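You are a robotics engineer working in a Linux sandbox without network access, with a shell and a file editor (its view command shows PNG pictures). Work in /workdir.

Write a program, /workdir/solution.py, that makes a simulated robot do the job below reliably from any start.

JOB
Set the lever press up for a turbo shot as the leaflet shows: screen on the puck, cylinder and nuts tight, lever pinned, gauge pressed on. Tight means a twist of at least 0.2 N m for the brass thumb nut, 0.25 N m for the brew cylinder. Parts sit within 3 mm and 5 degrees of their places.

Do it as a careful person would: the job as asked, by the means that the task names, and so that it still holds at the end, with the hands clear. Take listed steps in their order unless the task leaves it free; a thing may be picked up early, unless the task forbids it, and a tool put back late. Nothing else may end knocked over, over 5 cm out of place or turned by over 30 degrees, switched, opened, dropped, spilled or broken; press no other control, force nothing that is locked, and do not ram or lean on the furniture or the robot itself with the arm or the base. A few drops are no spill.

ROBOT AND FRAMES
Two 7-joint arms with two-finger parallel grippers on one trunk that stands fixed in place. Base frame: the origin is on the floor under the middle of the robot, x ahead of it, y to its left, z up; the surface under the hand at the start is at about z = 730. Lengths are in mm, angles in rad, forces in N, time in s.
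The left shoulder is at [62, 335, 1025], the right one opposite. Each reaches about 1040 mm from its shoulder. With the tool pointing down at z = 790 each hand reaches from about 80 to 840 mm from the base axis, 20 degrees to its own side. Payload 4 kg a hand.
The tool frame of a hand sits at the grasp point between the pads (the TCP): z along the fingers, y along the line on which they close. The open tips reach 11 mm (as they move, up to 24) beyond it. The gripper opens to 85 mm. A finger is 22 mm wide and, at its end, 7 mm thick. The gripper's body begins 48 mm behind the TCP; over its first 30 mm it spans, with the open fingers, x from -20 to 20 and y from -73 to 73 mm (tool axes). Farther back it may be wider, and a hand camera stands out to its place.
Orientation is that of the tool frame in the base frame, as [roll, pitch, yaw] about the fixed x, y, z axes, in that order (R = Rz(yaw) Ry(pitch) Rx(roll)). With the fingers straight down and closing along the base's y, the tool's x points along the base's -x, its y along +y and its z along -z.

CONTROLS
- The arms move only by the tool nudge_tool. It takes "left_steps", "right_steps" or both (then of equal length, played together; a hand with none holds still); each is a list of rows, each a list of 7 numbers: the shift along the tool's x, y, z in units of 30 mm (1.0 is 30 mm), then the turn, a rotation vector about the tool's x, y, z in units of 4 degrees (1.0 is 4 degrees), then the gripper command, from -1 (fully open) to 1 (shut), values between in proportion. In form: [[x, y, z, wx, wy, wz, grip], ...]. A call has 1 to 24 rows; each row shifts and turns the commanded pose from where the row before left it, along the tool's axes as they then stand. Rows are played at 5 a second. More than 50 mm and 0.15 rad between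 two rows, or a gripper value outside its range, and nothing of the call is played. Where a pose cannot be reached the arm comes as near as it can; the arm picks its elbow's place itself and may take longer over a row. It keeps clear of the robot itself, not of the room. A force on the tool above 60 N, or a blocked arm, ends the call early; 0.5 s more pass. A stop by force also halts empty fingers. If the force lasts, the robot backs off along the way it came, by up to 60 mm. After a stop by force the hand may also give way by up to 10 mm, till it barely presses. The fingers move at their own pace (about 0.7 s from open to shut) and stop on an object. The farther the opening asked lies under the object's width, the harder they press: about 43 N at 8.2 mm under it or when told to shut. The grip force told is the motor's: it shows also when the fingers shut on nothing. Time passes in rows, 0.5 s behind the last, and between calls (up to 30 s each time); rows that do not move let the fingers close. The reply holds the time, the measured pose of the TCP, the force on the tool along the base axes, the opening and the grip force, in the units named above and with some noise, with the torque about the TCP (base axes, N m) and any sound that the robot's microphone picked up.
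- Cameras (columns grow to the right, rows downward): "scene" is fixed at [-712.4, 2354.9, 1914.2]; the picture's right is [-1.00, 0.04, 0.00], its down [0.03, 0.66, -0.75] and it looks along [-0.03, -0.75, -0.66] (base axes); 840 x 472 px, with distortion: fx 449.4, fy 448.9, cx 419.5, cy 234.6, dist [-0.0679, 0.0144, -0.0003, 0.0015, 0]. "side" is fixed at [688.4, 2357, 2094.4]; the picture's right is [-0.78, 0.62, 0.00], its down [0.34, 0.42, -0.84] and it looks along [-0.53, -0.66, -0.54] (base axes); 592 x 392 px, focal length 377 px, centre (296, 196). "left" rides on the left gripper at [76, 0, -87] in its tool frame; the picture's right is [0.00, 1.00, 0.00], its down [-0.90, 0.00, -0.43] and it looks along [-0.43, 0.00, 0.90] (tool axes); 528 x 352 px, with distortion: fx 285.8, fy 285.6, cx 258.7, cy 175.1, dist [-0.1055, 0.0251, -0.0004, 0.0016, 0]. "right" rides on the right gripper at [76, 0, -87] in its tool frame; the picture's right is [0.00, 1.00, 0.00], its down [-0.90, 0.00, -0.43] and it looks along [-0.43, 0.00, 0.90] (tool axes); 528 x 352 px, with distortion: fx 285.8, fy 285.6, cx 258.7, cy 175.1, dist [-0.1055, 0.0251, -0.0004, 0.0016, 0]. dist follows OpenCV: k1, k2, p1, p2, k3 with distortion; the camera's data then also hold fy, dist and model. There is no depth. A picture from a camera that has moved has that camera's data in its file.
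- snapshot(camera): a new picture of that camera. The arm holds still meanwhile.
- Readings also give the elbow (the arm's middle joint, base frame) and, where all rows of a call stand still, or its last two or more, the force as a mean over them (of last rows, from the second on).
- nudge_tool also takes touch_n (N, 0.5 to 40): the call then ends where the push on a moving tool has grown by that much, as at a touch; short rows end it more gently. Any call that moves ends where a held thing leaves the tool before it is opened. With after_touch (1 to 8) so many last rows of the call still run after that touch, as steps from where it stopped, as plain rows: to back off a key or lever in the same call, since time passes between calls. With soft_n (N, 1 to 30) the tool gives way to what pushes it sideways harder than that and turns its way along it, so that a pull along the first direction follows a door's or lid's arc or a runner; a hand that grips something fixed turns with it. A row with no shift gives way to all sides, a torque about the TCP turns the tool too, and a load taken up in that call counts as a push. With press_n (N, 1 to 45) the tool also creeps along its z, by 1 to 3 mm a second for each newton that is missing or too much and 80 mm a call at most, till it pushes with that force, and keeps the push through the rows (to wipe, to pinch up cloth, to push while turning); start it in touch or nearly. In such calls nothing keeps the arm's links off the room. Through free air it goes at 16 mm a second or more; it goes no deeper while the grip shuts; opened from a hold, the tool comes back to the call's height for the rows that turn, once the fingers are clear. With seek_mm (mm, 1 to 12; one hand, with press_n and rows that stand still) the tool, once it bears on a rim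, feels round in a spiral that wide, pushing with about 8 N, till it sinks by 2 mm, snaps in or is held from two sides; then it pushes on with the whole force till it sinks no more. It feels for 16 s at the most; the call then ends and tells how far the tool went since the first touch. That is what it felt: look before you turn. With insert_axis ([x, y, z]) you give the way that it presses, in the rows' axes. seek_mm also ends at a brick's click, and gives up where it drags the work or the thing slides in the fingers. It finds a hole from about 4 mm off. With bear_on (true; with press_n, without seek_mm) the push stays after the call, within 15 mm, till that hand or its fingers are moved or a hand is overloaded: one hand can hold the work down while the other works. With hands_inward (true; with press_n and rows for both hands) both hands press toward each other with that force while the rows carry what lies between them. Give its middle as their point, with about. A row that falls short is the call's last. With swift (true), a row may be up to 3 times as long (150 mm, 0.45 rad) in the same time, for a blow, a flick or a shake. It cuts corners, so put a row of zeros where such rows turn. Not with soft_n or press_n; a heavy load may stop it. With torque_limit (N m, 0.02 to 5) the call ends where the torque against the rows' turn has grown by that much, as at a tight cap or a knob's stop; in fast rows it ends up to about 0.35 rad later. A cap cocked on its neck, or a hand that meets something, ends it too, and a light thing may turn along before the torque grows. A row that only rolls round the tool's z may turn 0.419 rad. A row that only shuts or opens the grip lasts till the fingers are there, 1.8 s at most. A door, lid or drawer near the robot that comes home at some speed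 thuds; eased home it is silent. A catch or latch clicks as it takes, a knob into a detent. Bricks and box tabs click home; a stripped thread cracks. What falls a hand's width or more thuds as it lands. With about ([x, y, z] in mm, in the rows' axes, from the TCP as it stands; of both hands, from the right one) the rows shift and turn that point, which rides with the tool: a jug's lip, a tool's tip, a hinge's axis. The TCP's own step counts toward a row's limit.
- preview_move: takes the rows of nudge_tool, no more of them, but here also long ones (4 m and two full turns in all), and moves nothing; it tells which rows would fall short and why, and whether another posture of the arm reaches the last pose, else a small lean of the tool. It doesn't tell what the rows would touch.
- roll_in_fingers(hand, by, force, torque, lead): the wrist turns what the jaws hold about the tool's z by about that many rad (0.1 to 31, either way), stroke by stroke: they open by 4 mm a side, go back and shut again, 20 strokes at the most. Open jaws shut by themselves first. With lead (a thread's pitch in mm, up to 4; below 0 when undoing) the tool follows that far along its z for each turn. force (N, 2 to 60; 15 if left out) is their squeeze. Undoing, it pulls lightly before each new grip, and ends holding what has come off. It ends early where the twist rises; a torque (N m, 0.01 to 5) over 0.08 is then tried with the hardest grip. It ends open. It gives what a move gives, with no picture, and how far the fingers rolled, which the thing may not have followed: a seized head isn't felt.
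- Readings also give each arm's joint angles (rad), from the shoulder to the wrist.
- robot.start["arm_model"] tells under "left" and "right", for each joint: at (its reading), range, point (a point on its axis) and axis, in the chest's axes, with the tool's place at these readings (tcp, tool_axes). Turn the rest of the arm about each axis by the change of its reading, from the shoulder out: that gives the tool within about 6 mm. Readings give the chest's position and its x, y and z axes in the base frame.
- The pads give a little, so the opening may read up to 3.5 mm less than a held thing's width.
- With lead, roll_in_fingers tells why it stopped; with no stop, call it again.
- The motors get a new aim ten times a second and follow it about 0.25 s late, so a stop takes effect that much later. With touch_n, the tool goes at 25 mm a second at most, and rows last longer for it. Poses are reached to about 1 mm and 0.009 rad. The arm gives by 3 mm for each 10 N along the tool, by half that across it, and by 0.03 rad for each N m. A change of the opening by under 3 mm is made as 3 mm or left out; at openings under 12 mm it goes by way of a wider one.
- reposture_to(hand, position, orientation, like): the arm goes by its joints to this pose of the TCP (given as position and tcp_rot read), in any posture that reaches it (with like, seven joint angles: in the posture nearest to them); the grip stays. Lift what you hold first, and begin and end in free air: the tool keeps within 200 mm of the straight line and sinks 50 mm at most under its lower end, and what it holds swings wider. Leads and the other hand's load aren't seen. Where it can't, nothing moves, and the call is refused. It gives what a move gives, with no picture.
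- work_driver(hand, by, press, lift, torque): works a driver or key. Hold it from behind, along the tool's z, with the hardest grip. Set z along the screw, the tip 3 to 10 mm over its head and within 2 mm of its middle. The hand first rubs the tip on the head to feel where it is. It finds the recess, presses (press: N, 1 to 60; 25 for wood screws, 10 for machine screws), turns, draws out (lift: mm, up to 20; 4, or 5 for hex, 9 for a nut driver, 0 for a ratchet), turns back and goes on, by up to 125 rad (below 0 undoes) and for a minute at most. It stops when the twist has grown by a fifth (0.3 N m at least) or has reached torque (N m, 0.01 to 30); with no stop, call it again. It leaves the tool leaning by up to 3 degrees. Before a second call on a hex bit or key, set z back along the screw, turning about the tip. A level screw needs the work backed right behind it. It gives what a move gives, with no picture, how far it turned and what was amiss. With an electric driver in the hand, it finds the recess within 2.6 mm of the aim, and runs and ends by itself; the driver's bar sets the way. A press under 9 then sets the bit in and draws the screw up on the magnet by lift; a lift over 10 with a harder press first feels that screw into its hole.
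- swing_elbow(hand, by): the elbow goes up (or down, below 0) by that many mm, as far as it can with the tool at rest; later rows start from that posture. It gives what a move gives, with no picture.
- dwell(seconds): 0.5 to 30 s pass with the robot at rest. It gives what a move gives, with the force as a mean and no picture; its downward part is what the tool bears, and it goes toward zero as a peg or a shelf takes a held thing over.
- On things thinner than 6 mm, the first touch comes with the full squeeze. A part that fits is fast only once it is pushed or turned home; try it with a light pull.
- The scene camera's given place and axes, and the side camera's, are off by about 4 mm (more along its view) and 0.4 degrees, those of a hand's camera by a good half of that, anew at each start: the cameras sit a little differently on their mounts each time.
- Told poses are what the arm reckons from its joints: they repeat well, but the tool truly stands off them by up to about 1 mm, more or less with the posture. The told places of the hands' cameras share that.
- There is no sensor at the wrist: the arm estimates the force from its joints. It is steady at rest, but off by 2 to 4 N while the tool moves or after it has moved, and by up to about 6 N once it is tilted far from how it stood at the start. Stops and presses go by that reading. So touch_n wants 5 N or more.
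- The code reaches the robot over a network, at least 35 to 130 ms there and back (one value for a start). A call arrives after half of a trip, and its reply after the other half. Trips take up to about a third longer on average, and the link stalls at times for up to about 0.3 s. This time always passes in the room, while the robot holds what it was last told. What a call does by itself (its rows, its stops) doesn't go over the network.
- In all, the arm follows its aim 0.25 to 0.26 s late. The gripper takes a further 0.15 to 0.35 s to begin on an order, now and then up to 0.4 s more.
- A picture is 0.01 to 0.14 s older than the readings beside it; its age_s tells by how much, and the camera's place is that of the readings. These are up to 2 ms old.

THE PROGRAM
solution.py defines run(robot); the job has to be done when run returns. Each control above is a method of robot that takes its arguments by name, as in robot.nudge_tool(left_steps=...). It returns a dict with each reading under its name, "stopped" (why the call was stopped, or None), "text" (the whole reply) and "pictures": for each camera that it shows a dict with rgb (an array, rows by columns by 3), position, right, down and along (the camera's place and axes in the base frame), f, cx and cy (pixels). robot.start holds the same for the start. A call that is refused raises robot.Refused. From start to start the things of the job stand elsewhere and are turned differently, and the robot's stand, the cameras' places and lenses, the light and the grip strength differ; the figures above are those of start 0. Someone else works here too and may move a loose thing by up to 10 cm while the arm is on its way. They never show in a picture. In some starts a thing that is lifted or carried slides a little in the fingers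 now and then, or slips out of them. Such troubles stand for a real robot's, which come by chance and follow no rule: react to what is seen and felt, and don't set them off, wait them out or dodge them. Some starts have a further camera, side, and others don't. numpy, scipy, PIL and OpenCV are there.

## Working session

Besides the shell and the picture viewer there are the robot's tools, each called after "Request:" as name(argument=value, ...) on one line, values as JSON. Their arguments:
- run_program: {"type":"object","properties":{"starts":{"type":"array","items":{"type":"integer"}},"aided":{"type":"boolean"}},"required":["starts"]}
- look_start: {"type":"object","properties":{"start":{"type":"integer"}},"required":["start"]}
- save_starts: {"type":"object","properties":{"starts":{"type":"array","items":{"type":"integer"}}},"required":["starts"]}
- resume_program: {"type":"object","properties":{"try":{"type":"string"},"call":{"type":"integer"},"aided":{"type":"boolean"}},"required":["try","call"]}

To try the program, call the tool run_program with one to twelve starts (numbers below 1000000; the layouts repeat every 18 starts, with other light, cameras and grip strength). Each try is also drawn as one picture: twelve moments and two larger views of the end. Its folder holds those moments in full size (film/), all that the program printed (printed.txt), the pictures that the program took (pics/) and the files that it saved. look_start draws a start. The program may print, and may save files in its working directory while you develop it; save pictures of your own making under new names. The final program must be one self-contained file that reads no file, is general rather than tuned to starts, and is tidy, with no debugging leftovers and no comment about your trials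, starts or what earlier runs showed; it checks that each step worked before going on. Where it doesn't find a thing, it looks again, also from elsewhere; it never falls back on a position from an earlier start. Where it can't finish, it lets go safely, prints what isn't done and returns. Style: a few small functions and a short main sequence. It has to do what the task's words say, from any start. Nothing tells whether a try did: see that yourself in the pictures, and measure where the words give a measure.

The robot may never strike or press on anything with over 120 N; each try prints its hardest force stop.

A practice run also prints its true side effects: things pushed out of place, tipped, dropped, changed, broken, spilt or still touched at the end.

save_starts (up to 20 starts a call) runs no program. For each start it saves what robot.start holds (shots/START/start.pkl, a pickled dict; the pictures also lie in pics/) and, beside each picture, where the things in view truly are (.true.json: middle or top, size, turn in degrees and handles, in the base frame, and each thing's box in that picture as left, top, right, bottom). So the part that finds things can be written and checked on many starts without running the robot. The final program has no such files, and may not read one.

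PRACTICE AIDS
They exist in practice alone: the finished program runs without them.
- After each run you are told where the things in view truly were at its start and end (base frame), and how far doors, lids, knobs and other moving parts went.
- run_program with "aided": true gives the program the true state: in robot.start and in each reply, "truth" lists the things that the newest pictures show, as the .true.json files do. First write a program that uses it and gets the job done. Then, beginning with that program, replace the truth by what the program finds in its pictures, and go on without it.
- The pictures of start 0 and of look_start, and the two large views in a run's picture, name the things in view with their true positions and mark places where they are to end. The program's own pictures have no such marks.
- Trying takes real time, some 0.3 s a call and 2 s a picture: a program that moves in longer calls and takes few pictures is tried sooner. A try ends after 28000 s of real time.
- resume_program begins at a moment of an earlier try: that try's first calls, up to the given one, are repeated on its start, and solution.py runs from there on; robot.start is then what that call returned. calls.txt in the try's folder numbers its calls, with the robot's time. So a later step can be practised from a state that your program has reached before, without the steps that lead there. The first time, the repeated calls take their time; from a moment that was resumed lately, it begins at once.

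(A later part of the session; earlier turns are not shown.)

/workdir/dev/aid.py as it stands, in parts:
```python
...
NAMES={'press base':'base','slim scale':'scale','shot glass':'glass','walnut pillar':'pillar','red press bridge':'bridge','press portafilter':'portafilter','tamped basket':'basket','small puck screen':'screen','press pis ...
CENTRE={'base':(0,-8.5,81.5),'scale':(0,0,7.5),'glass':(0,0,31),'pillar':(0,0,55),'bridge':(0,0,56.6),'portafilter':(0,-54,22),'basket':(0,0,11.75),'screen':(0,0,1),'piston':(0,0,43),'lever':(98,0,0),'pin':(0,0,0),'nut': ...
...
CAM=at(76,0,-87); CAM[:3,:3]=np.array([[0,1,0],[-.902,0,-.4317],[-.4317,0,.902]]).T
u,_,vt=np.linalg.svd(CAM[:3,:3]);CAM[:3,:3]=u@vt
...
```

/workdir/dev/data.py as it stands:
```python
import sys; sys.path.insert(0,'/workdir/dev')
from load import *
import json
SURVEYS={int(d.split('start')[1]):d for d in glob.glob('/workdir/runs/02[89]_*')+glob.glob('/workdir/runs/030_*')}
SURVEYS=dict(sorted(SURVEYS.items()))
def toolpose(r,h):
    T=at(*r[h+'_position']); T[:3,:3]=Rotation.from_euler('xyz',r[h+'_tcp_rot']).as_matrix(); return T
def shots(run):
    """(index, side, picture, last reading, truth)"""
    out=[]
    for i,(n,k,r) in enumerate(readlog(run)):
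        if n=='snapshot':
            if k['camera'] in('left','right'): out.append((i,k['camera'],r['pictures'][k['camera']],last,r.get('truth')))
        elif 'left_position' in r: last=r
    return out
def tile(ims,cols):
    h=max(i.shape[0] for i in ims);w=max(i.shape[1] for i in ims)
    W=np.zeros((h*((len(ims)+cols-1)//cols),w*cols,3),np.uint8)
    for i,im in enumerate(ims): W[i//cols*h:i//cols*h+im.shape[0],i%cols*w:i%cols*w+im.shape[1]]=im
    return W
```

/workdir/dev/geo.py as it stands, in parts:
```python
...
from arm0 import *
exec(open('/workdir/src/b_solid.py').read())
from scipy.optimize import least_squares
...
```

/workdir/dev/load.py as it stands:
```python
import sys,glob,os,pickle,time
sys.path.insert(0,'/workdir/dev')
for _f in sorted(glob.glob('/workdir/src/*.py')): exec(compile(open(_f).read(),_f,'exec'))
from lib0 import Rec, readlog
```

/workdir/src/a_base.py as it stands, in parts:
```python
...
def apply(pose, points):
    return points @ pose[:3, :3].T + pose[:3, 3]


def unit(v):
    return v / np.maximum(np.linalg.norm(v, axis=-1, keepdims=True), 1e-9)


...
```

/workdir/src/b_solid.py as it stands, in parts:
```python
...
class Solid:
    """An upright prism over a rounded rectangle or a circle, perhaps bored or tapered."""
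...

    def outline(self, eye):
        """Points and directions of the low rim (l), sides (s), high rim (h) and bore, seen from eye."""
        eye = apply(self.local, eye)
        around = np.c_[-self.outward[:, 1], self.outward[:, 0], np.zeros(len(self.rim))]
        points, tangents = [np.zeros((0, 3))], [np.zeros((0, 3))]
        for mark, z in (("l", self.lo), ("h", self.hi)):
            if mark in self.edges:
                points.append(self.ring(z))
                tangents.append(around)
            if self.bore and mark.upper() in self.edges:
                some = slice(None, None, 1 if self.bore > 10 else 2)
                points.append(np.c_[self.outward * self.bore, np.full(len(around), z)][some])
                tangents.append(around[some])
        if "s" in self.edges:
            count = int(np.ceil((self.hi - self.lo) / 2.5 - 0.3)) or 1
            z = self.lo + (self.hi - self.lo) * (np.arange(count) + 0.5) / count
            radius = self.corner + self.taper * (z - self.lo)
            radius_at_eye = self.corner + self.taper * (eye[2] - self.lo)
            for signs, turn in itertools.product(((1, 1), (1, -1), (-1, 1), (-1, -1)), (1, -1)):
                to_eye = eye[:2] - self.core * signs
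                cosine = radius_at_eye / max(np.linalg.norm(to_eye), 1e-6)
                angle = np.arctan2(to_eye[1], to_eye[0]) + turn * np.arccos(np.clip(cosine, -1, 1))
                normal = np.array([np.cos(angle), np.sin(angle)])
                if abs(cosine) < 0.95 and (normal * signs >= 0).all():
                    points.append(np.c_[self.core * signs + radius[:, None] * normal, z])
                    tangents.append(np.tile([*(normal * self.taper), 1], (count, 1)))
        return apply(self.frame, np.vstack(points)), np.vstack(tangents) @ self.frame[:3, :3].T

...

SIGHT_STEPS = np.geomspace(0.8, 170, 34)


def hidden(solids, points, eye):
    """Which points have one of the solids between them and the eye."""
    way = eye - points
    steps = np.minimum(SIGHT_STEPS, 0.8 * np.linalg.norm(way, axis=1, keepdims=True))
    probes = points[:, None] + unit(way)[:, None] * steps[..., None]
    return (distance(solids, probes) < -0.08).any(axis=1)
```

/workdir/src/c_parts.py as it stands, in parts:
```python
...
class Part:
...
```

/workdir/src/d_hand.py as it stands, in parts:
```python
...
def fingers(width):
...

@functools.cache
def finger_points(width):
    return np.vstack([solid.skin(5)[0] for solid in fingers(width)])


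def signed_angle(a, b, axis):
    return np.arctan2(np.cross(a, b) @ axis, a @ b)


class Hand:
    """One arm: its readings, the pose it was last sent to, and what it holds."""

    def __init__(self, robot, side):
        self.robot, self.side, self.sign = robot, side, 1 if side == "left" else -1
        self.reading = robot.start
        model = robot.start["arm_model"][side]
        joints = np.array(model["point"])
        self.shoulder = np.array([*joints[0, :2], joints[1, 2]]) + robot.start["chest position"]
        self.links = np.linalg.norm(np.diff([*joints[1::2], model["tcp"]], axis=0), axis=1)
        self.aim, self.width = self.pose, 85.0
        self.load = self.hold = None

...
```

View /workdir/v/a.png

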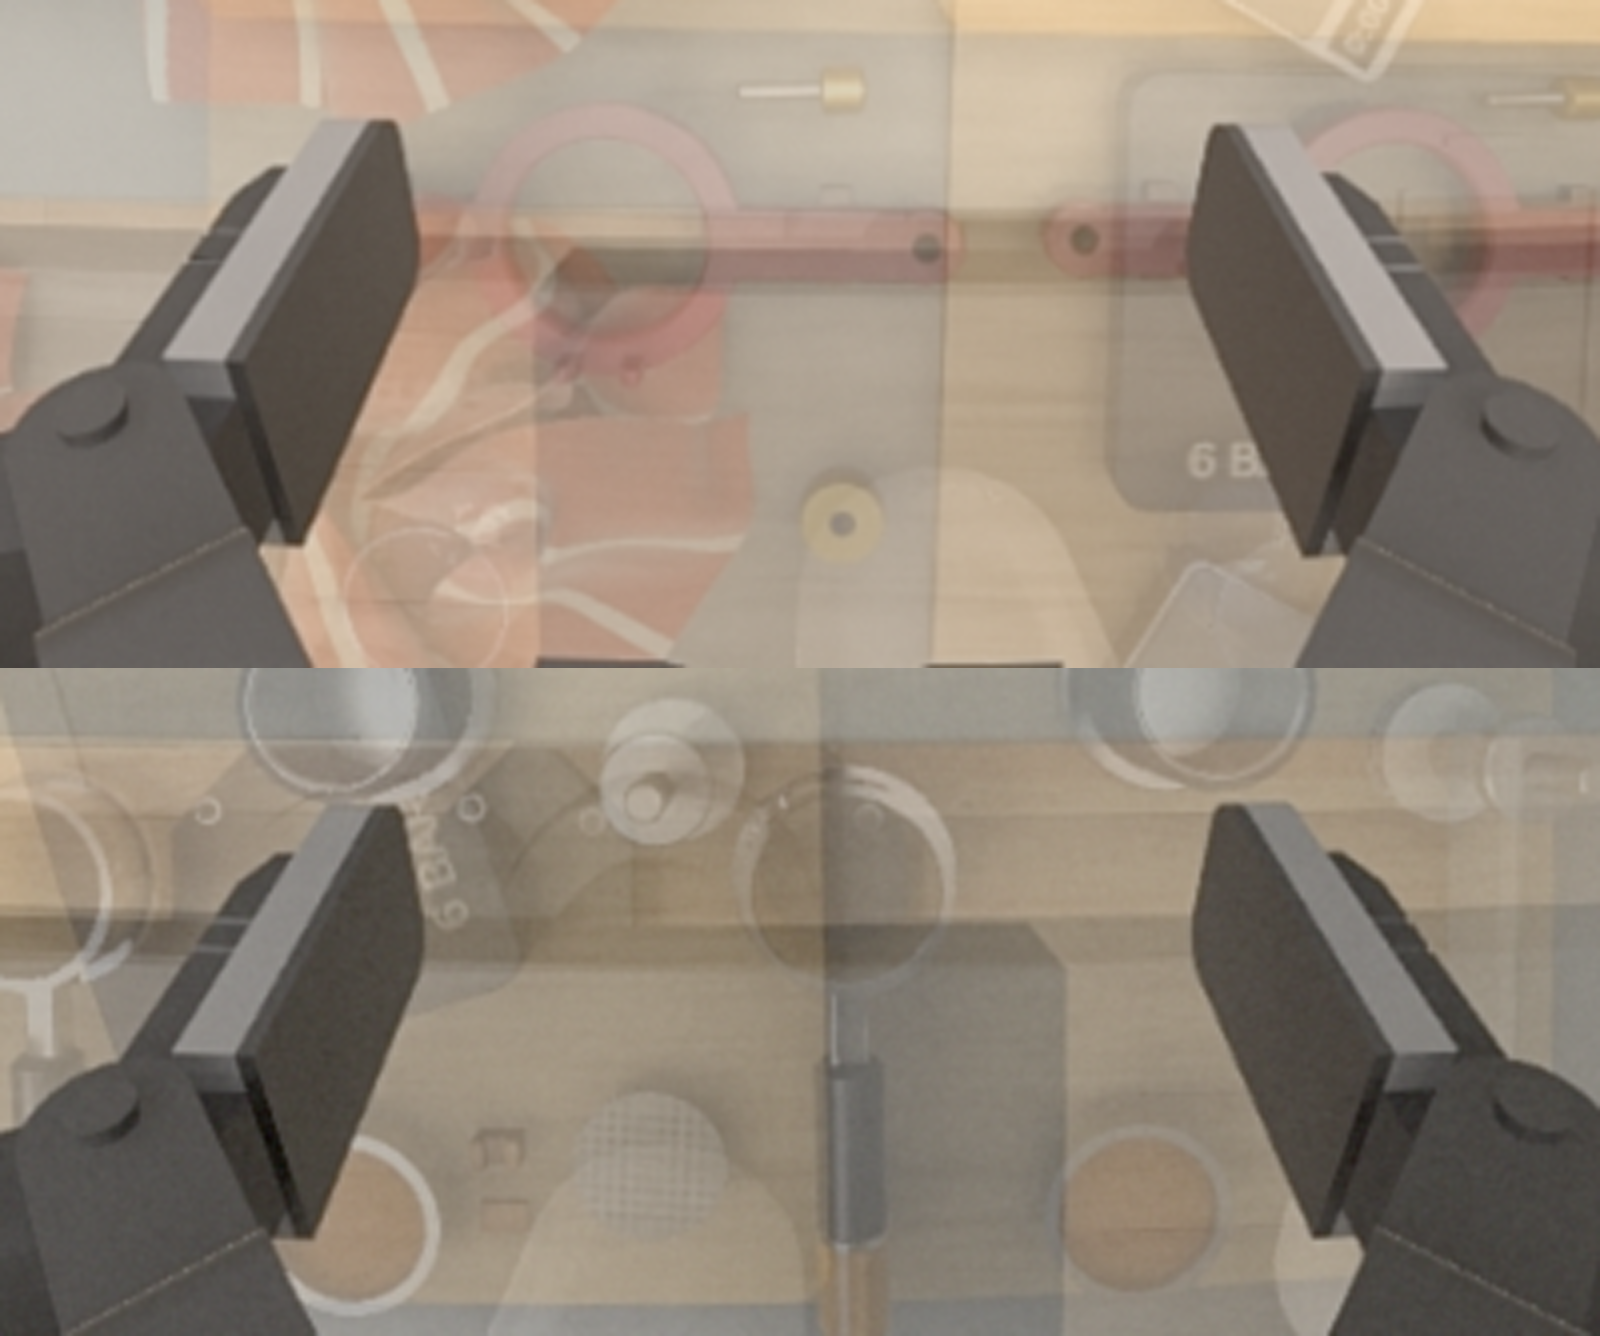

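```bash
cd /workdir; cp src/b_solid.py dev/b_solid_old.py; sed -i "s#/workdir/src/b_solid.py#/workdir/dev/b_solid_old.py#" dev/geo.py
python3 - <<'E'
s=open('src/b_solid.py').read()
i=s.index('SIGHT_STEPS =')
s=s[:i]+'''def hidden(solids, points, eye):
    """Which points have one of the solids between them and the eye."""
    blocked = np.zeros(len(points), bool)
    for solid in solids:
        if solid.paint != "glass":
            blocked |= solid.depth_crossed(points, eye) > 0.2
    return blocked
'''
s=s.replace('''    def outline(self, eye):''','''    def depth_crossed(self, points, eye):
        """How far the line of sight from each point to the eye runs inside the solid."""
        p = apply(self.local, points)
        way = apply(self.local, eye) - p + 1e-7
        half = self.core + self.corner - 0.1
        a, b = ([*-half, self.lo + 0.1] - p) / way, ([*half, self.hi - 0.1] - p) / way
        flat = (way[:, :2] ** 2).sum(axis=1)
        nearest = -(p[:, :2] * way[:, :2]).sum(axis=1) / flat
        miss = ((p[:, :2] + nearest[:, None] * way[:, :2]) ** 2).sum(axis=1)
        outer, inner = (np.sqrt(np.maximum(radius**2 - miss, 0) / flat)
                        for radius in (np.hypot(*self.core) + self.corner - 0.1, self.bore * 1.02))
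        enter = np.maximum(np.minimum(a, b).max(axis=1).clip(0), nearest - outer)
        leave = np.minimum(np.maximum(a, b).min(axis=1).clip(None, 1), nearest + outer)
        hollow = np.minimum(leave, nearest + inner) - np.maximum(enter, nearest - inner)
        return (leave - enter - hollow.clip(0)) * np.linalg.norm(way, axis=1)

    def outline(self, eye):''')
open('src/b_solid.py','w').write(s)
E
cat > src/g_view.py <<'E'


# ---------------------------------------------------------------- pictures

MOUNT = at(76, 0, -87) @ ry(-25.4) @ rz(90)
OPPONENT = np.array([[0.58, 0.58, 0.58], [1, -1, 0], [0.55, 0.55, -1.1]], np.float32)


def sample(image, pixels):
    """The image's values at these places; zero outside of it."""
    flat = pixels.reshape(-1, pixels.shape[-2], 2).astype(np.float32)
    return cv2.remap(image, flat, None, cv2.INTER_LINEAR).reshape(*pixels.shape[:-1], *image.shape[2:])


class View:
    """A picture of a hand's camera, and how that hand stood."""

    def __init__(self, hand, picture):
        self.hand, self.picture = hand, picture
        self.tool, self.gripper = hand.pose, fingers(float(hand["opening"]))
        self.rgb = cv2.GaussianBlur(picture["rgb"].astype(np.float32), (0, 0), 0.6)
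        self.image = self.rgb @ OPPONENT.T
        self.size = np.array(self.rgb.shape[1::-1])

    @property
    def camera(self):
        return self.tool @ self.hand.mount

    def project(self, points):
        lens = self.picture
        k1, k2, p1, p2, k3 = map(float, lens["dist"])
        seen = apply(inv(self.camera).astype(points.dtype), points)
        depth = np.maximum(seen[..., 2], 1)
        x, y = (seen[..., 0] / depth).clip(-2, 2), (seen[..., 1] / depth).clip(-2, 2)
        r = x * x + y * y
        gain = 1 + r * (k1 + r * (k2 + r * k3))
        return np.stack([lens["f"] * (x * gain + 2 * p1 * x * y + p2 * (r + 2 * x * x)) + lens["cx"],
                         lens["fy"] * (y * gain + p1 * (r + 2 * y * y) + 2 * p2 * x * y) + lens["cy"]], axis=-1)

    def shows(self, points, things):
        """Which points lie in the picture and are not hidden by the gripper or these things."""
        pixels, eye = self.project(points), self.camera[:3, 3]
        seen = ((pixels > 4) & (pixels < self.size - 5)).all(axis=1)
        for solids, pose in [(self.gripper, self.tool)] + [(thing.solids, thing.pose) for thing in things]:
            if seen.any():
                seen[seen] = ~hidden(solids, apply(inv(pose), points[seen]), apply(inv(pose), eye))
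        return seen

    def outline(self, parts, things):
        """The parts' visible edge points, and the edges' unit normals in the picture."""
        points, tangents = [], []
        for part in parts:
            eye = apply(inv(part.pose), self.camera[:3, 3])
            for solid in part.solids:
                on, along = solid.outline(eye)
                points.append(apply(part.pose, on))
                tangents.append(along @ part.pose[:3, :3].T)
        points, tangents = np.vstack(points), np.vstack(tangents)
        seen = self.shows(points, things)
        points, tangents = points[seen], tangents[seen]
        along = unit(self.project(points + 0.2 * tangents) - self.project(points))
        return points, along[:, ::-1] * [-1, 1]

    def edges_near(self, pixels, normals, reach):
        """How far along each normal the picture has an edge, and how sure that is."""
        steps = np.arange(-reach - 1, reach + 1.1, 0.5)
        across = pixels[:, None] + normals[:, None] * steps[:, None]
        along = normals[:, None, ::-1] * [1, -1]
        profile = sum(sample(self.image, (across + k * along).clip(0, self.size - 1)) for k in (-1, 0, 1)) / 3
        slope = np.linalg.norm(profile[:, 2:] - profile[:, :-2], axis=2)
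        before, here, after, steps = slope[:, :-2], slope[:, 1:-1], slope[:, 2:], steps[2:-2]
        merit = ((here > before) & (here >= after)) * np.minimum(here, 25) * np.exp(-(steps / reach) ** 2 * 1.4)
        best = np.arange(len(merit)), merit.argmax(axis=1)
        bend = np.minimum(before[best] - 2 * here[best] + after[best], -1e-6)
        offset = steps[best[1]] + (0.25 * (before[best] - after[best]) / bend).clip(-0.5, 0.5)
        return offset, (merit[best] > 0) * ((here[best] - 3) / 10).clip(0, 1)


# ---------------------------------------------------------------- fitting the shapes to pictures

def motions(frame, steps):
    """Rigid motions from rows of shifts (mm) and turns (degrees) along a frame's axes."""
    moves = np.tile(np.eye(4), (len(steps), 1, 1))
    moves[:, :3, :3] = Rotation.from_rotvec(steps[:, 3:], degrees=True).as_matrix()
    moves[:, :3, 3] = steps[:, :3]
    return frame @ moves @ inv(frame)


def moved(moves, points):
    return points @ moves[:, :3, :3].transpose(0, 2, 1) + moves[:, None, :3, 3]


def fit_edges(parts, views, frame, spread, things=(), reaches=(4, 3, 2, 2)):
    """Moves the parts as one onto the nearest edges; spread is how free they are along the frame's axes."""
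    starts, step, spread = [part.pose for part in parts], np.zeros(6), np.array(spread, float)
    for reach in reaches:
        trials = motions(frame, step + 0.01 * np.eye(6)) @ inv(motions(frame, step[None]))
        slopes, offsets, weights = [np.zeros((0, 6))], [[]], [[]]
        for view in views:
            points, normals = view.outline(parts, [*parts, *things])
            if len(points):
                pixels = view.project(points)
                offset, weight = view.edges_near(pixels, normals, reach)
                slopes.append(((view.project(moved(trials, points)) - pixels) * normals).sum(axis=2).T / 0.01)
                offsets.append(offset)
                weights.append(weight)
        slope, offset, weight = map(np.concatenate, (slopes, offsets, weights))
        change = np.zeros(6)
        for _ in range(6):
            trusted = slope.T * weight / (1 + ((offset - slope @ change) / (0.25 * reach)) ** 2) / 2
            change = np.linalg.solve(trusted @ slope + np.diag(spread**-2), trusted @ offset - step / spread**2)
        step += change
        for part, start in zip(parts, starts):
            part.pose = motions(frame, step[None])[0] @ start
    return step
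E
sed -i 's/        self.load = self.hold = None/        self.load = self.hold = None\n        self.mount = MOUNT/' src/d_hand.py
cat >> dev/data.py <<'E'
from aid import NAMES,CENTRE,truth_pose
class FH:
    """stand-in hand for stored pictures"""
    def __init__(s,side): s.side=side; s.mount=MOUNT.copy(); s.load=None
    def __getitem__(s,n): return np.array(s.reading[s.side+'_'+n])
    @property
    def pose(s): return toolpose(s.reading,s.side)
def getviews(run,hands=None):
    H=hands or {h:FH(h) for h in('left','right')};V=[]
    for i,h,p,r,t in shots(run):
        H[h].reading=r;v=View(H[h],p);v.name=str(i);v.truth=t;v.reading=r
        C=at(*p['position']);C[:3,:3]=np.array([p['right'],p['down'],p['along']]).T;u,_,vt=np.linalg.svd(C[:3,:3]);C[:3,:3]=u@vt;v.told=C
        V.append(v)
    return H,V
def truths(V):
    T={}
    for v in V:
        for x in v.truth:
            if x['name'] in NAMES: T[(x['name'],tuple(x['centre']))]=x
    return list(T.values())
def draw(v,parts,things=(),size=380,box=None,gamma=1):
    pts,n=v.outline(parts,[*parts,*things]) if parts else (np.zeros((0,3)),0)
    if not len(pts) and box is None: return np.zeros((size,size,3),np.uint8)
    uv=v.project(pts)
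    lo,hi=(uv.min(0)-8,uv.max(0)+8) if box is None else (np.array(box[:2]),np.array(box[2:]))
    sc=size/(hi-lo).max();c=(lo+hi)/2;wh=(size,size) if box is None else tuple(((hi-lo)*sc).astype(int))
    A=np.array([[sc,0,wh[0]/2-sc*c[0]],[0,sc,wh[1]/2-sc*c[1]]])
    im=cv2.warpAffine((255*(v.picture['rgb'][:,:,::-1]/255.)**gamma).astype(np.uint8),A,wh,flags=cv2.INTER_CUBIC)
    for p in uv: cv2.circle(im,tuple(int(a*16) for a in A@[*p,1]),12,(0,255,0),-1,cv2.LINE_AA,4)
    cv2.putText(im,v.name,(3,14),0,.5,(0,255,255),1)
    return im
E
cat > /tmp/t.py <<'E'
import sys; sys.path.insert(0,'/workdir/dev')
from data import *
from aid import CAM
print(MOUNT,CAM)
def pads(a=42.5,b=44,c=49.6,lo=-27,hi=10.6,x=11,hi2=10.6,lo2=-27):
    return [Solid('k',((q-p)/2,(h-l)/2),0,-x,x,at(0,k*(p+q)/2,(l+h)/2)@ALONG_X@rz(90),edges=e) for k in SIDES for p,q,l,h,e in((a,b,lo,hi,'ls'),(b,c,lo2,hi2,'h'))]
SHAPES['pads']=pads()
H,V=getviews(SURVEYS[71]);p=Part('pads');ims=[]
for v in V[1:2]+V[5:6]:
    v.tool=np.eye(4);v.gripper=[];p.pose=np.eye(4);t=time.time()
    print(fit_edges([p],[v],MOUNT,[2,2,2,.2,.2,.2],reaches=(8,5,3,2,2)),time.time()-t)
    ims.append(draw(v,[p],size=1500,box=(70,200,450,340),gamma=.6))
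cv2.imwrite('v/a.png',tile(ims,1))
E
python3 /tmp/t.py
```

```text
[[  0.    -0.9   -0.43  76.  ]
 [  1.     0.     0.     0.  ]
 [  0.    -0.43   0.9  -87.  ]
 [  0.     0.     0.     1.  ]] [[  0.    -0.9   -0.43  76.  ]
 [  1.     0.     0.     0.  ]
 [  0.    -0.43   0.9  -87.  ]
 [  0.     0.     0.     1.  ]]
[ 0.29 -0.84 -1.88 -0.    0.05  0.06] 0.008083105087280273
[-1.78 -1.65  2.24  0.05 -0.02  0.1 ] 0.007718563079833984
```

View /workdir/v/a.png

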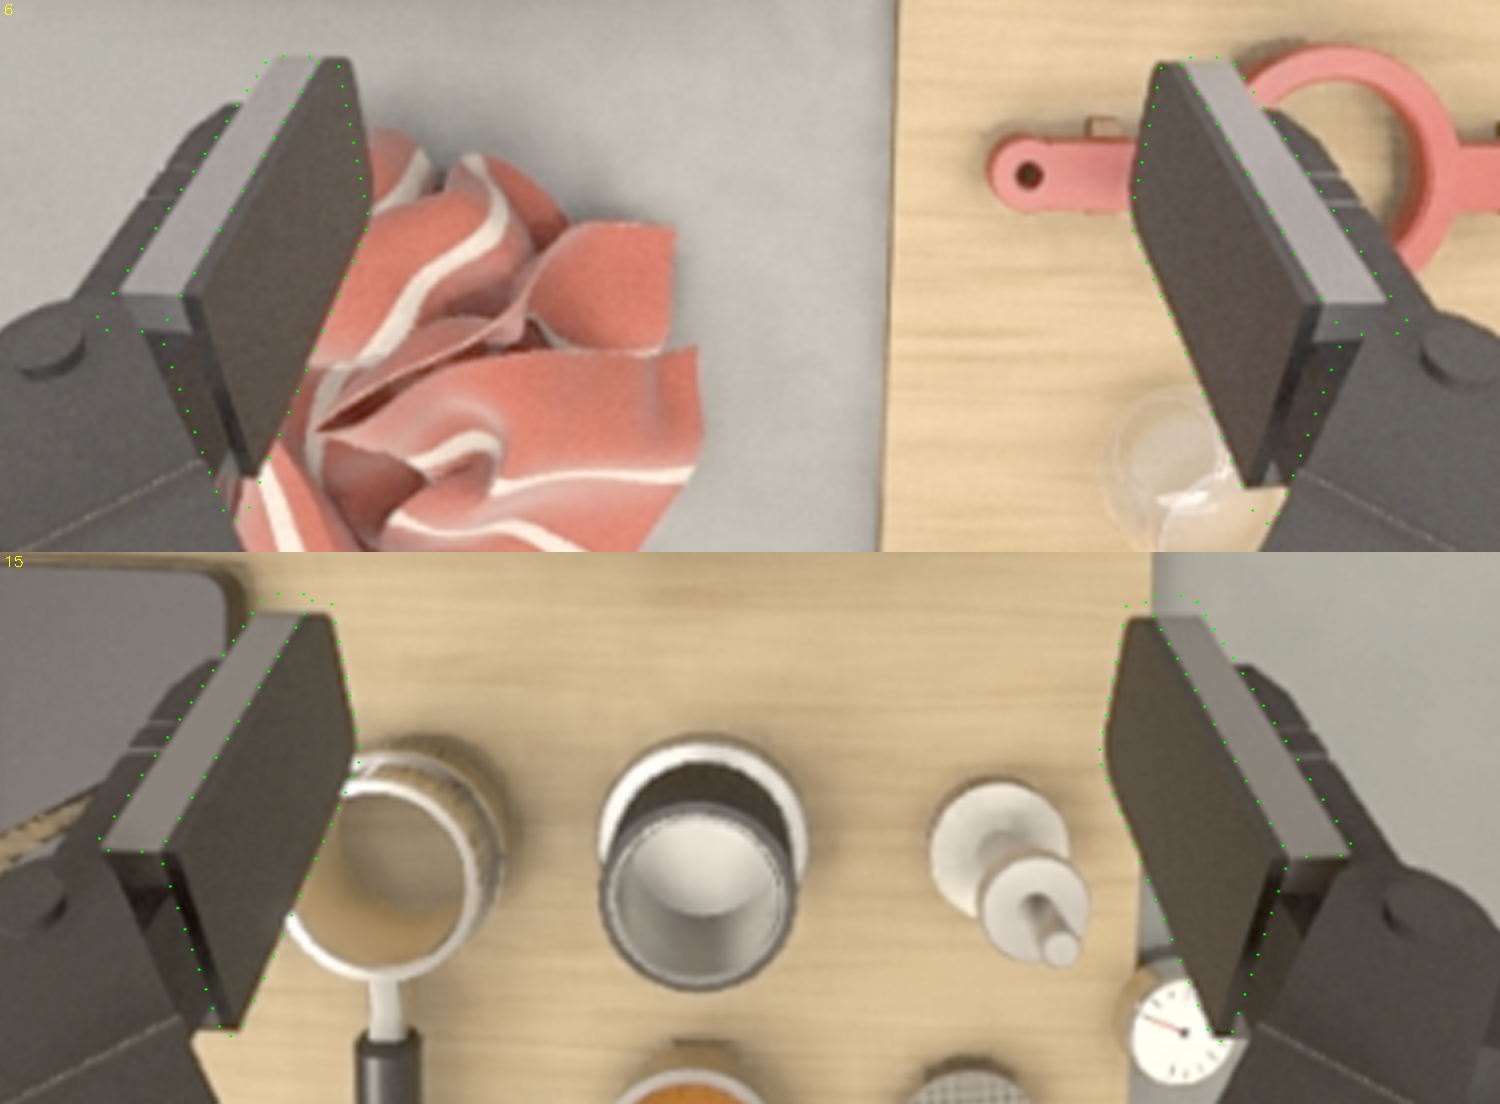

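```bash
cd /workdir; cat > dev/dims.py <<'E'
"""joint fit of the decimal literals of a shape expression and the poses of its instances"""
from data import *
import re
def template(src):
    names=list(dict.fromkeys(re.findall(r'(?<![\w.])\d+\.\d+',src)))
    code=compile('('+re.sub(r'(?<![\w.])\d+\.\d+',lambda m:'_q[%d]'%names.index(m[0]),src)+')','t','eval')
    return names,lambda q:eval(code,{**globals(),'_q':q})
def raw(sol,T,v):
    eye=apply(inv(T),v.camera[:3,3]);o=[x.outline(eye) for x in sol]
    return apply(T,np.vstack([a for a,b in o])),np.vstack([b for a,b in o])@T[:3,:3].T
def fitdims(src,items,reaches=(4,3,2,2,1.5,1.5),sd=1.5,fixed=()):
    """items: dict(pose,views,frame,spread,things)"""
    names,make=template(src);q0=np.array(names,float);q=q0.copy();n=len(q)
    sds=np.array([1e-3 if a in fixed else sd for a in names])
    for it in items: it['x']=np.zeros(6);it['T0']=it['pose']
    class Pt: pass
    for reach in reaches:
        sol=make(q);sols=[make(q+1e-3*np.eye(n)[i]) for i in range(n)];blocks=[]
        for it in items:
            T=motions(it['frame'],it['x'][None])[0]@it['T0'];tr=motions(it['frame'],it['x']+.01*np.eye(6))@inv(motions(it['frame'],it['x'][None]));J=[];r=[];w=[]
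            me=Pt();me.solids=sol;me.pose=T
            for v in it['views']:
                P,t=raw(sol,T,v);m=v.shows(P,[me,*it.get('things',())])
                if m.sum()<5: continue
                uv=v.project(P[m]);a=unit(v.project(P[m]+.2*t[m])-uv);nn=a[:,::-1]*[-1,1];o,ww=v.edges_near(uv,nn,reach)
                cols=[]
                for s in sols:
                    P2=raw(s,T,v)[0];cols.append(((v.project(P2[m])-uv)*nn).sum(1)/1e-3 if len(P2)==len(P) else 0*o)
                Jd=np.array(cols).T;Jd[np.abs(Jd)>30]=0
                J.append(np.c_[Jd,((v.project(moved(tr,P[m]))-uv)*nn).sum(2).T/.01]);r.append(o);w.append(ww)
            blocks.append((np.vstack(J),np.concatenate(r),np.concatenate(w)) if J else (np.zeros((0,n+6)),np.zeros(0),np.zeros(0)))
        N=n+6*len(items);d=np.zeros(N)
        for _ in range(6):
            H=np.zeros((N,N));g=np.zeros(N);H[range(n),range(n)]=sds**-2;g[:n]=-(q-q0)/sds**2;res=[]
            for k,(it,(J,r,w)) in enumerate(zip(items,blocks)):
                ix=np.r_[0:n,n+6*k:n+6*k+6];e=r-J@d[ix];W=w/(1+(e/(.25*reach))**2)/2;sp=np.array(it['spread'],float)
                H[np.ix_(ix,ix)]+=J.T@(J*W[:,None]);g[ix]+=J.T@(W*r);H[ix[n:],ix[n:]]+=sp**-2;g[ix[n:]]-=it['x']/sp**2;res.append(e[w>.5])
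            d=np.linalg.solve(H,g)
        q+=d[:n]
        for k,it in enumerate(items): it['x']=it['x']+d[n+6*k:n+6*k+6];it['pose']=motions(it['frame'],it['x'][None])[0]@it['T0']
    s=np.sqrt(np.diag(np.linalg.inv(H)))
    print('med %.3f'%np.median(np.abs(np.concatenate(res))),' '.join('%s->%.2f(%.1f)'%x for x in zip(names,q,s) if x[0] not in fixed))
    return make(q)
E
cat > /tmp/t.py <<'E'
import sys; sys.path.insert(0,'/workdir/dev')
from dims import *
src='''[Solid("hand", (11.01, 17.6), 1.5, 42.5, 43.8, rz(90 - 90 * k) @ at(0, 0, -7.0) @ ALONG_Y, edges="l") for k in SIDES]
+ [Solid("hand", (2.75, 17.5), 0, 10, 11.0, rz(0) @ at(0, 46.7 * k, -7.01) @ ALONG_X @ rz(90), edges="h") for k in SIDES]'''
items=[]
for s,d in SURVEYS.items():
    H,V=getviews(d)
    for h in H:
        vs=[v for v in V if v.hand.side==h]
        for v in vs: v.tool=np.eye(4);v.gripper=[]
        items.append(dict(pose=np.eye(4),views=vs,frame=MOUNT,spread=[1.4,1.4,1.4,.13,.13,.13],s=(s,h)))
sol=fitdims(src,items,reaches=(9,7,5,3,2,2,2),fixed=('42.5','43.8','1.5'))
X=np.array([it['x'] for it in items]);print(X.std(0),X.mean(0));print(X[:,:3].T.round(1))
SHAPES['pads']=sol;ims=[]
for it in items[0],items[-1]:
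    p=Part('pads',it['pose']);ims.append(draw(it['views'][1],[p],size=1300,box=(70,200,450,340),gamma=.6))
cv2.imwrite('v/a.png',tile(ims,1))
E
python3 /tmp/t.py
```

```text
med 0.130 11.01->11.99(0.0) 17.6->18.58(0.0) 7.0->7.26(0.2) 2.75->1.73(0.0) 17.5->21.63(0.2) 11.0->10.78(0.4) 46.7->50.09(0.3) 7.01->5.80(0.6)
[0.86 1.4  2.53 0.03 0.05 0.07] [-0.1  -1.89 -0.87  0.02 -0.02  0.01]
[[ 0.2  0.1 -0.2 -0.9 -0.1 -0.1 -0.2 -0.7 -0.4 -0.6  1.   0.8 -0.1 -0.7  0.2  0.5 -0.4 -1.   0.5  1.7 -1.1  1.3 -0.3 -1.2  0.5  0.5  0.5 -0.8 -1.2 -0.8  1.2 -1.8  1.6 -0.4  0.3 -1.7]
 [-3.9 -2.3 -1.5 -1.9 -2.2 -4.4 -0.6 -2.1 -1.8 -2.3 -3.4 -1.2 -3.6 -2.4 -0.7 -1.  -2.6  0.6  0.1 -1.5 -2.2 -1.4 -1.9 -1.3 -3.8 -1.1 -3.2 -1.2 -0.2 -1.5 -4.1 -0.2  2.  -4.1 -2.9 -2.3]
 [ 4.3 -0.8  0.1  3.  -4.4  2.3 -4.5  2.8 -2.6 -2.7 -0.4  0.7 -3.3 -0.5 -1.9  2.2 -4.7 -1.5 -0.9 -1.  -4.6 -0.6 -3.6  1.2  2.1 -1.4 -2.6 -4.4 -0.3  2.6  3.2 -3.7 -1.9 -3.7 -0.4  0.7]]
```

View /workdir/v/a.png

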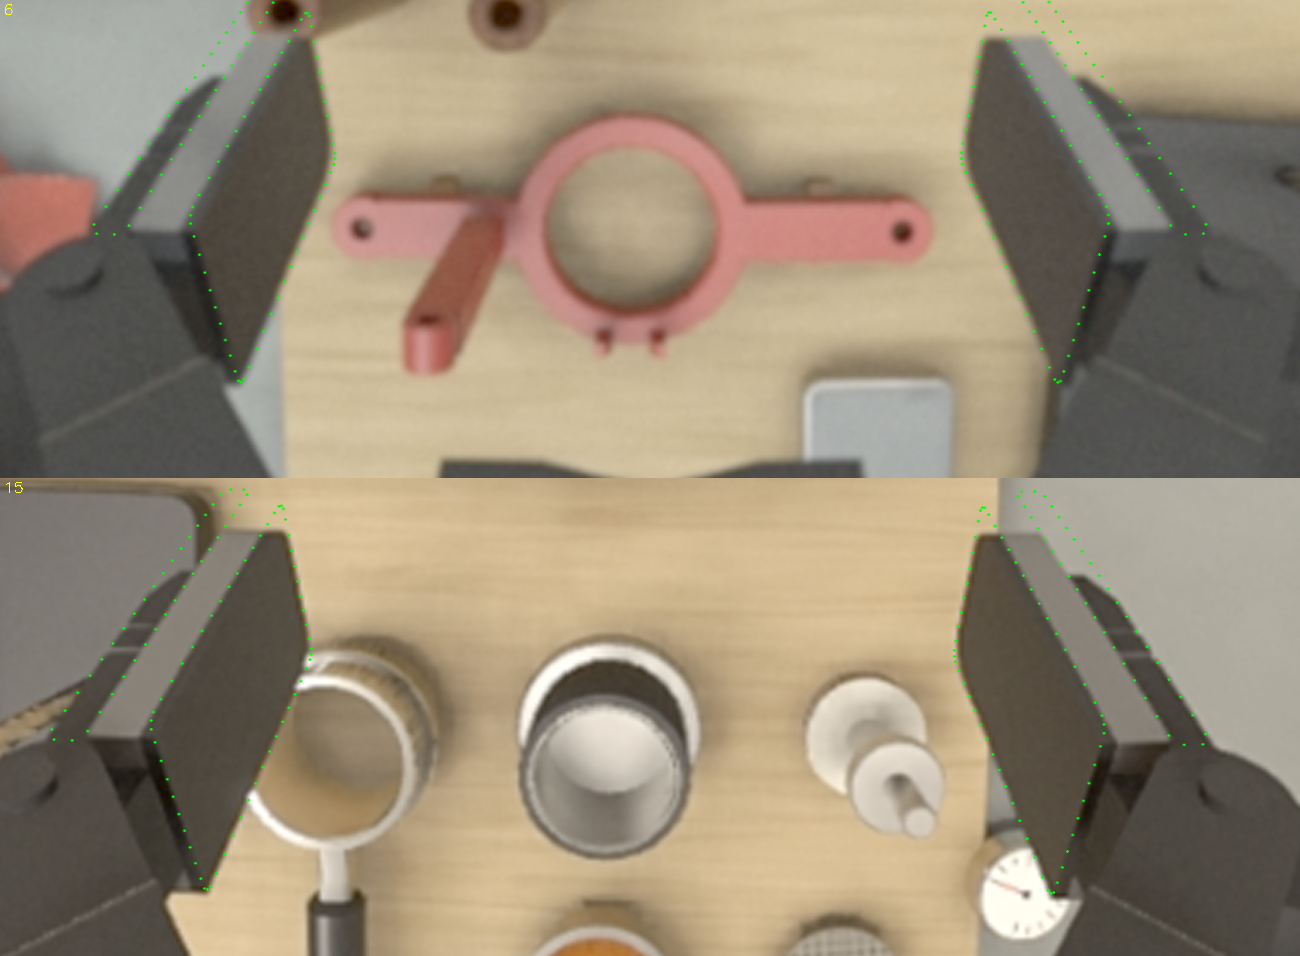

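```bash
cd /workdir; python3 - <<'E'
s=open('src/g_view.py').read()
s=s.replace('''    def edges_near(self''','''    @functools.cache
    def edge_map(self, blur):
        """Each pixel's edge normal with its angle doubled, about 1 long on a clear edge."""
        if blur:
            return cv2.GaussianBlur(self.edge_map(0), (0, 0), blur) * float(np.hypot(1, blur / 1.2))
        gx, gy = (cv2.Sobel(self.image, -1, *order) / 8 for order in ((1, 0), (0, 1)))
        xx, yy, xy = (gx * gx).sum(axis=2), (gy * gy).sum(axis=2), (gx * gy).sum(axis=2)
        strongest = cv2.dilate(xx + yy, np.ones((3, 3))) + (1.5 + 0.008 * self.image[..., 0]) ** 2
        return np.dstack([xx - yy, 2 * xy]) / strongest[..., None]

    def edges_near(self''')
s+='''

def doubled(normals):
    return np.c_[normals[:, 0] ** 2 - normals[:, 1] ** 2, 2 * normals[:, 0] * normals[:, 1]].astype(np.float32)


def likeness(parts, views, things=(), moves=np.eye(4)[None], blur=0):
    """How well the pictures show the parts' edges (0 to 1), after each of these moves."""
    total, count, moves = np.zeros(len(moves)), 10, moves.astype(np.float32)
    for view in views:
        points, normals = view.outline(parts, [*parts, *things])
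        if len(points):
            found = sample(view.edge_map(blur), view.project(moved(moves, points.astype(np.float32))))
            total += (found * doubled(normals)).sum(axis=(1, 2))
            count += len(points)
    return total / count


def fit(parts, views, frame, spread, things=(), blurs=(3, 3, 2, 1.5, 1)):
    """Finds the parts near where they are thought to be, by trying many moves and then fitting the edges."""
    random, spread = np.random.default_rng(0), np.array(spread, float)
    starts, best, scatter = [part.pose for part in parts], np.zeros(6), np.diag(spread**2)
    for blur in blurs:
        steps = np.vstack([best, random.multivariate_normal(best, scatter, 250)])
        moves = motions(frame, steps)
        merit = likeness(parts, views, things, moves @ inv(moves[0]), blur)
        order = np.argsort(0.004 * ((steps / spread) ** 2).sum(axis=1) - merit)
        best, near = steps[order[0]], steps[order[:20]] - steps[order[0]]
        scatter = 0.7 * near.T @ near / len(near)
        for part, start in zip(parts, starts):
            part.pose = moves[order[0]] @ start
    return fit_edges(parts, views, frame, spread, things, best)
'''
s=s.replace('def fit_edges(parts, views, frame, spread, things=(), reaches=(4, 3, 2, 2)):','def fit_edges(parts, views, frame, spread, things=(), step=np.zeros(6), reaches=(3, 2, 2)):')
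s=s.replace('''    starts, step, spread = [part.pose for part in parts], np.zeros(6), np.array(spread, float)
    for reach''','''    starts, spread = [inv(motions(frame, step[None])[0]) @ part.pose for part in parts], np.array(spread, float)
    for reach''').replace('        step += change','        step = step + change')
open('src/g_view.py','w').write(s)
E
cat > /tmp/t.py <<'E'
import sys; sys.path.insert(0,'/workdir/dev')
from dims import *
src='''[Solid("hand", (10.9, 17.8), 1.5, 0, 2, rz(90 - 90 * k) @ at(0, 42.5, -7.0) @ rx(0.5) @ ALONG_Y, edges="l") for k in SIDES]
+ [Solid("hand", (2.4, 17.7), 0, 10, 11.0, at(0, 47.0 * k, -7.01) @ rx(0.5 * k) @ ALONG_X @ rz(90), edges="h") for k in SIDES]'''
SHAPES['pads']=eval('('+src+')')
items=[];SP=[1.2,1.2,2.6,.13,.13,.13]
for s,d in SURVEYS.items():
    H,V=getviews(d)
    for h in H:
        vs=[v for v in V if v.hand.side==h]
        for v in vs: v.tool=np.eye(4);v.gripper=[]
        p=Part('pads',np.eye(4));x=fit([p],vs,MOUNT,SP)
        items.append(dict(pose=np.eye(4),x0=x,views=vs,frame=MOUNT,spread=SP,s=(s,h),l=likeness([p],vs)[0]))
print(np.array([it['l'] for it in items]))
sol=fitdims(src,items,reaches=(3,3,2,2,2,2),fixed=('42.5','1.5'))
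X=np.array([it['x'] for it in items]);print(X.std(0),X.mean(0));print(X[:,:3].T.round(1))
SHAPES['pads']=sol;ims=[]
for it in items[0],items[-1]:
    p=Part('pads',it['pose']);ims.append(draw(it['views'][1],[p],size=1300,box=(70,200,450,340),gamma=.6))
cv2.imwrite('v/a.png',tile(ims,1))
E
sed -i "s/it\['x'\]=np.zeros(6);/it['x']=it.get('x0',np.zeros(6));/" dev/dims.py; time python3 /tmp/t.py
```

```text
[0.53 0.49 0.54 0.54 0.51 0.52 0.5  0.48 0.54 0.5  0.53 0.5  0.5  0.5  0.53 0.55 0.55 0.51 0.54 0.53 0.53 0.48 0.54 0.52 0.53 0.5  0.51 0.53 0.54 0.52 0.55 0.53 0.54 0.48 0.53 0.52]
med 0.100 10.9->10.84(0.0) 17.8->18.62(0.0) 7.0->6.36(0.3) 0.5->-0.10(0.0) 2.4->2.55(0.0) 17.7->17.00(0.1) 11.0->11.09(0.3) 47.0->46.44(0.3) 7.01->8.16(0.5)
[0.97 1.46 2.7  0.03 0.05 0.08] [-0.09 -0.58 -1.35  0.   -0.03  0.02]
[[ 0.3  0.2 -0.2 -0.9 -0.1 -0.1 -0.2 -0.7 -0.4  1.1  1.1  0.9 -0.1 -2.4  0.3  0.5 -0.4 -1.   0.6  1.8 -1.2  1.3 -0.3 -1.2  0.5  0.5  0.5 -0.8 -1.2 -0.8  1.2 -1.9  1.6 -0.4  0.3 -1.7]
 [-2.6 -1.  -0.1 -0.6 -0.8 -3.   0.7 -0.7 -0.5 -1.9 -2.1  0.2 -2.3 -1.9  0.6  0.4 -1.2  2.1  1.5 -0.1 -0.8 -0.  -0.6  0.1 -2.5  0.3 -1.9  0.   1.2 -0.2 -2.7  1.2  3.5 -2.8 -1.6 -0.9]
 [ 4.  -1.1 -0.2  2.8 -4.7  1.9 -4.9  2.5 -2.9 -6.1 -0.7  0.4 -3.6 -4.2 -2.2  1.9 -5.1 -1.8 -1.2 -1.3 -4.9 -0.8 -4.   0.9  1.8 -1.7 -3.  -4.7 -0.6  2.3  2.9 -4.  -2.2 -4.1 -0.7  0.4]]
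real	0m7.806s
user	0m6.847s
sys	0m1.260s
```

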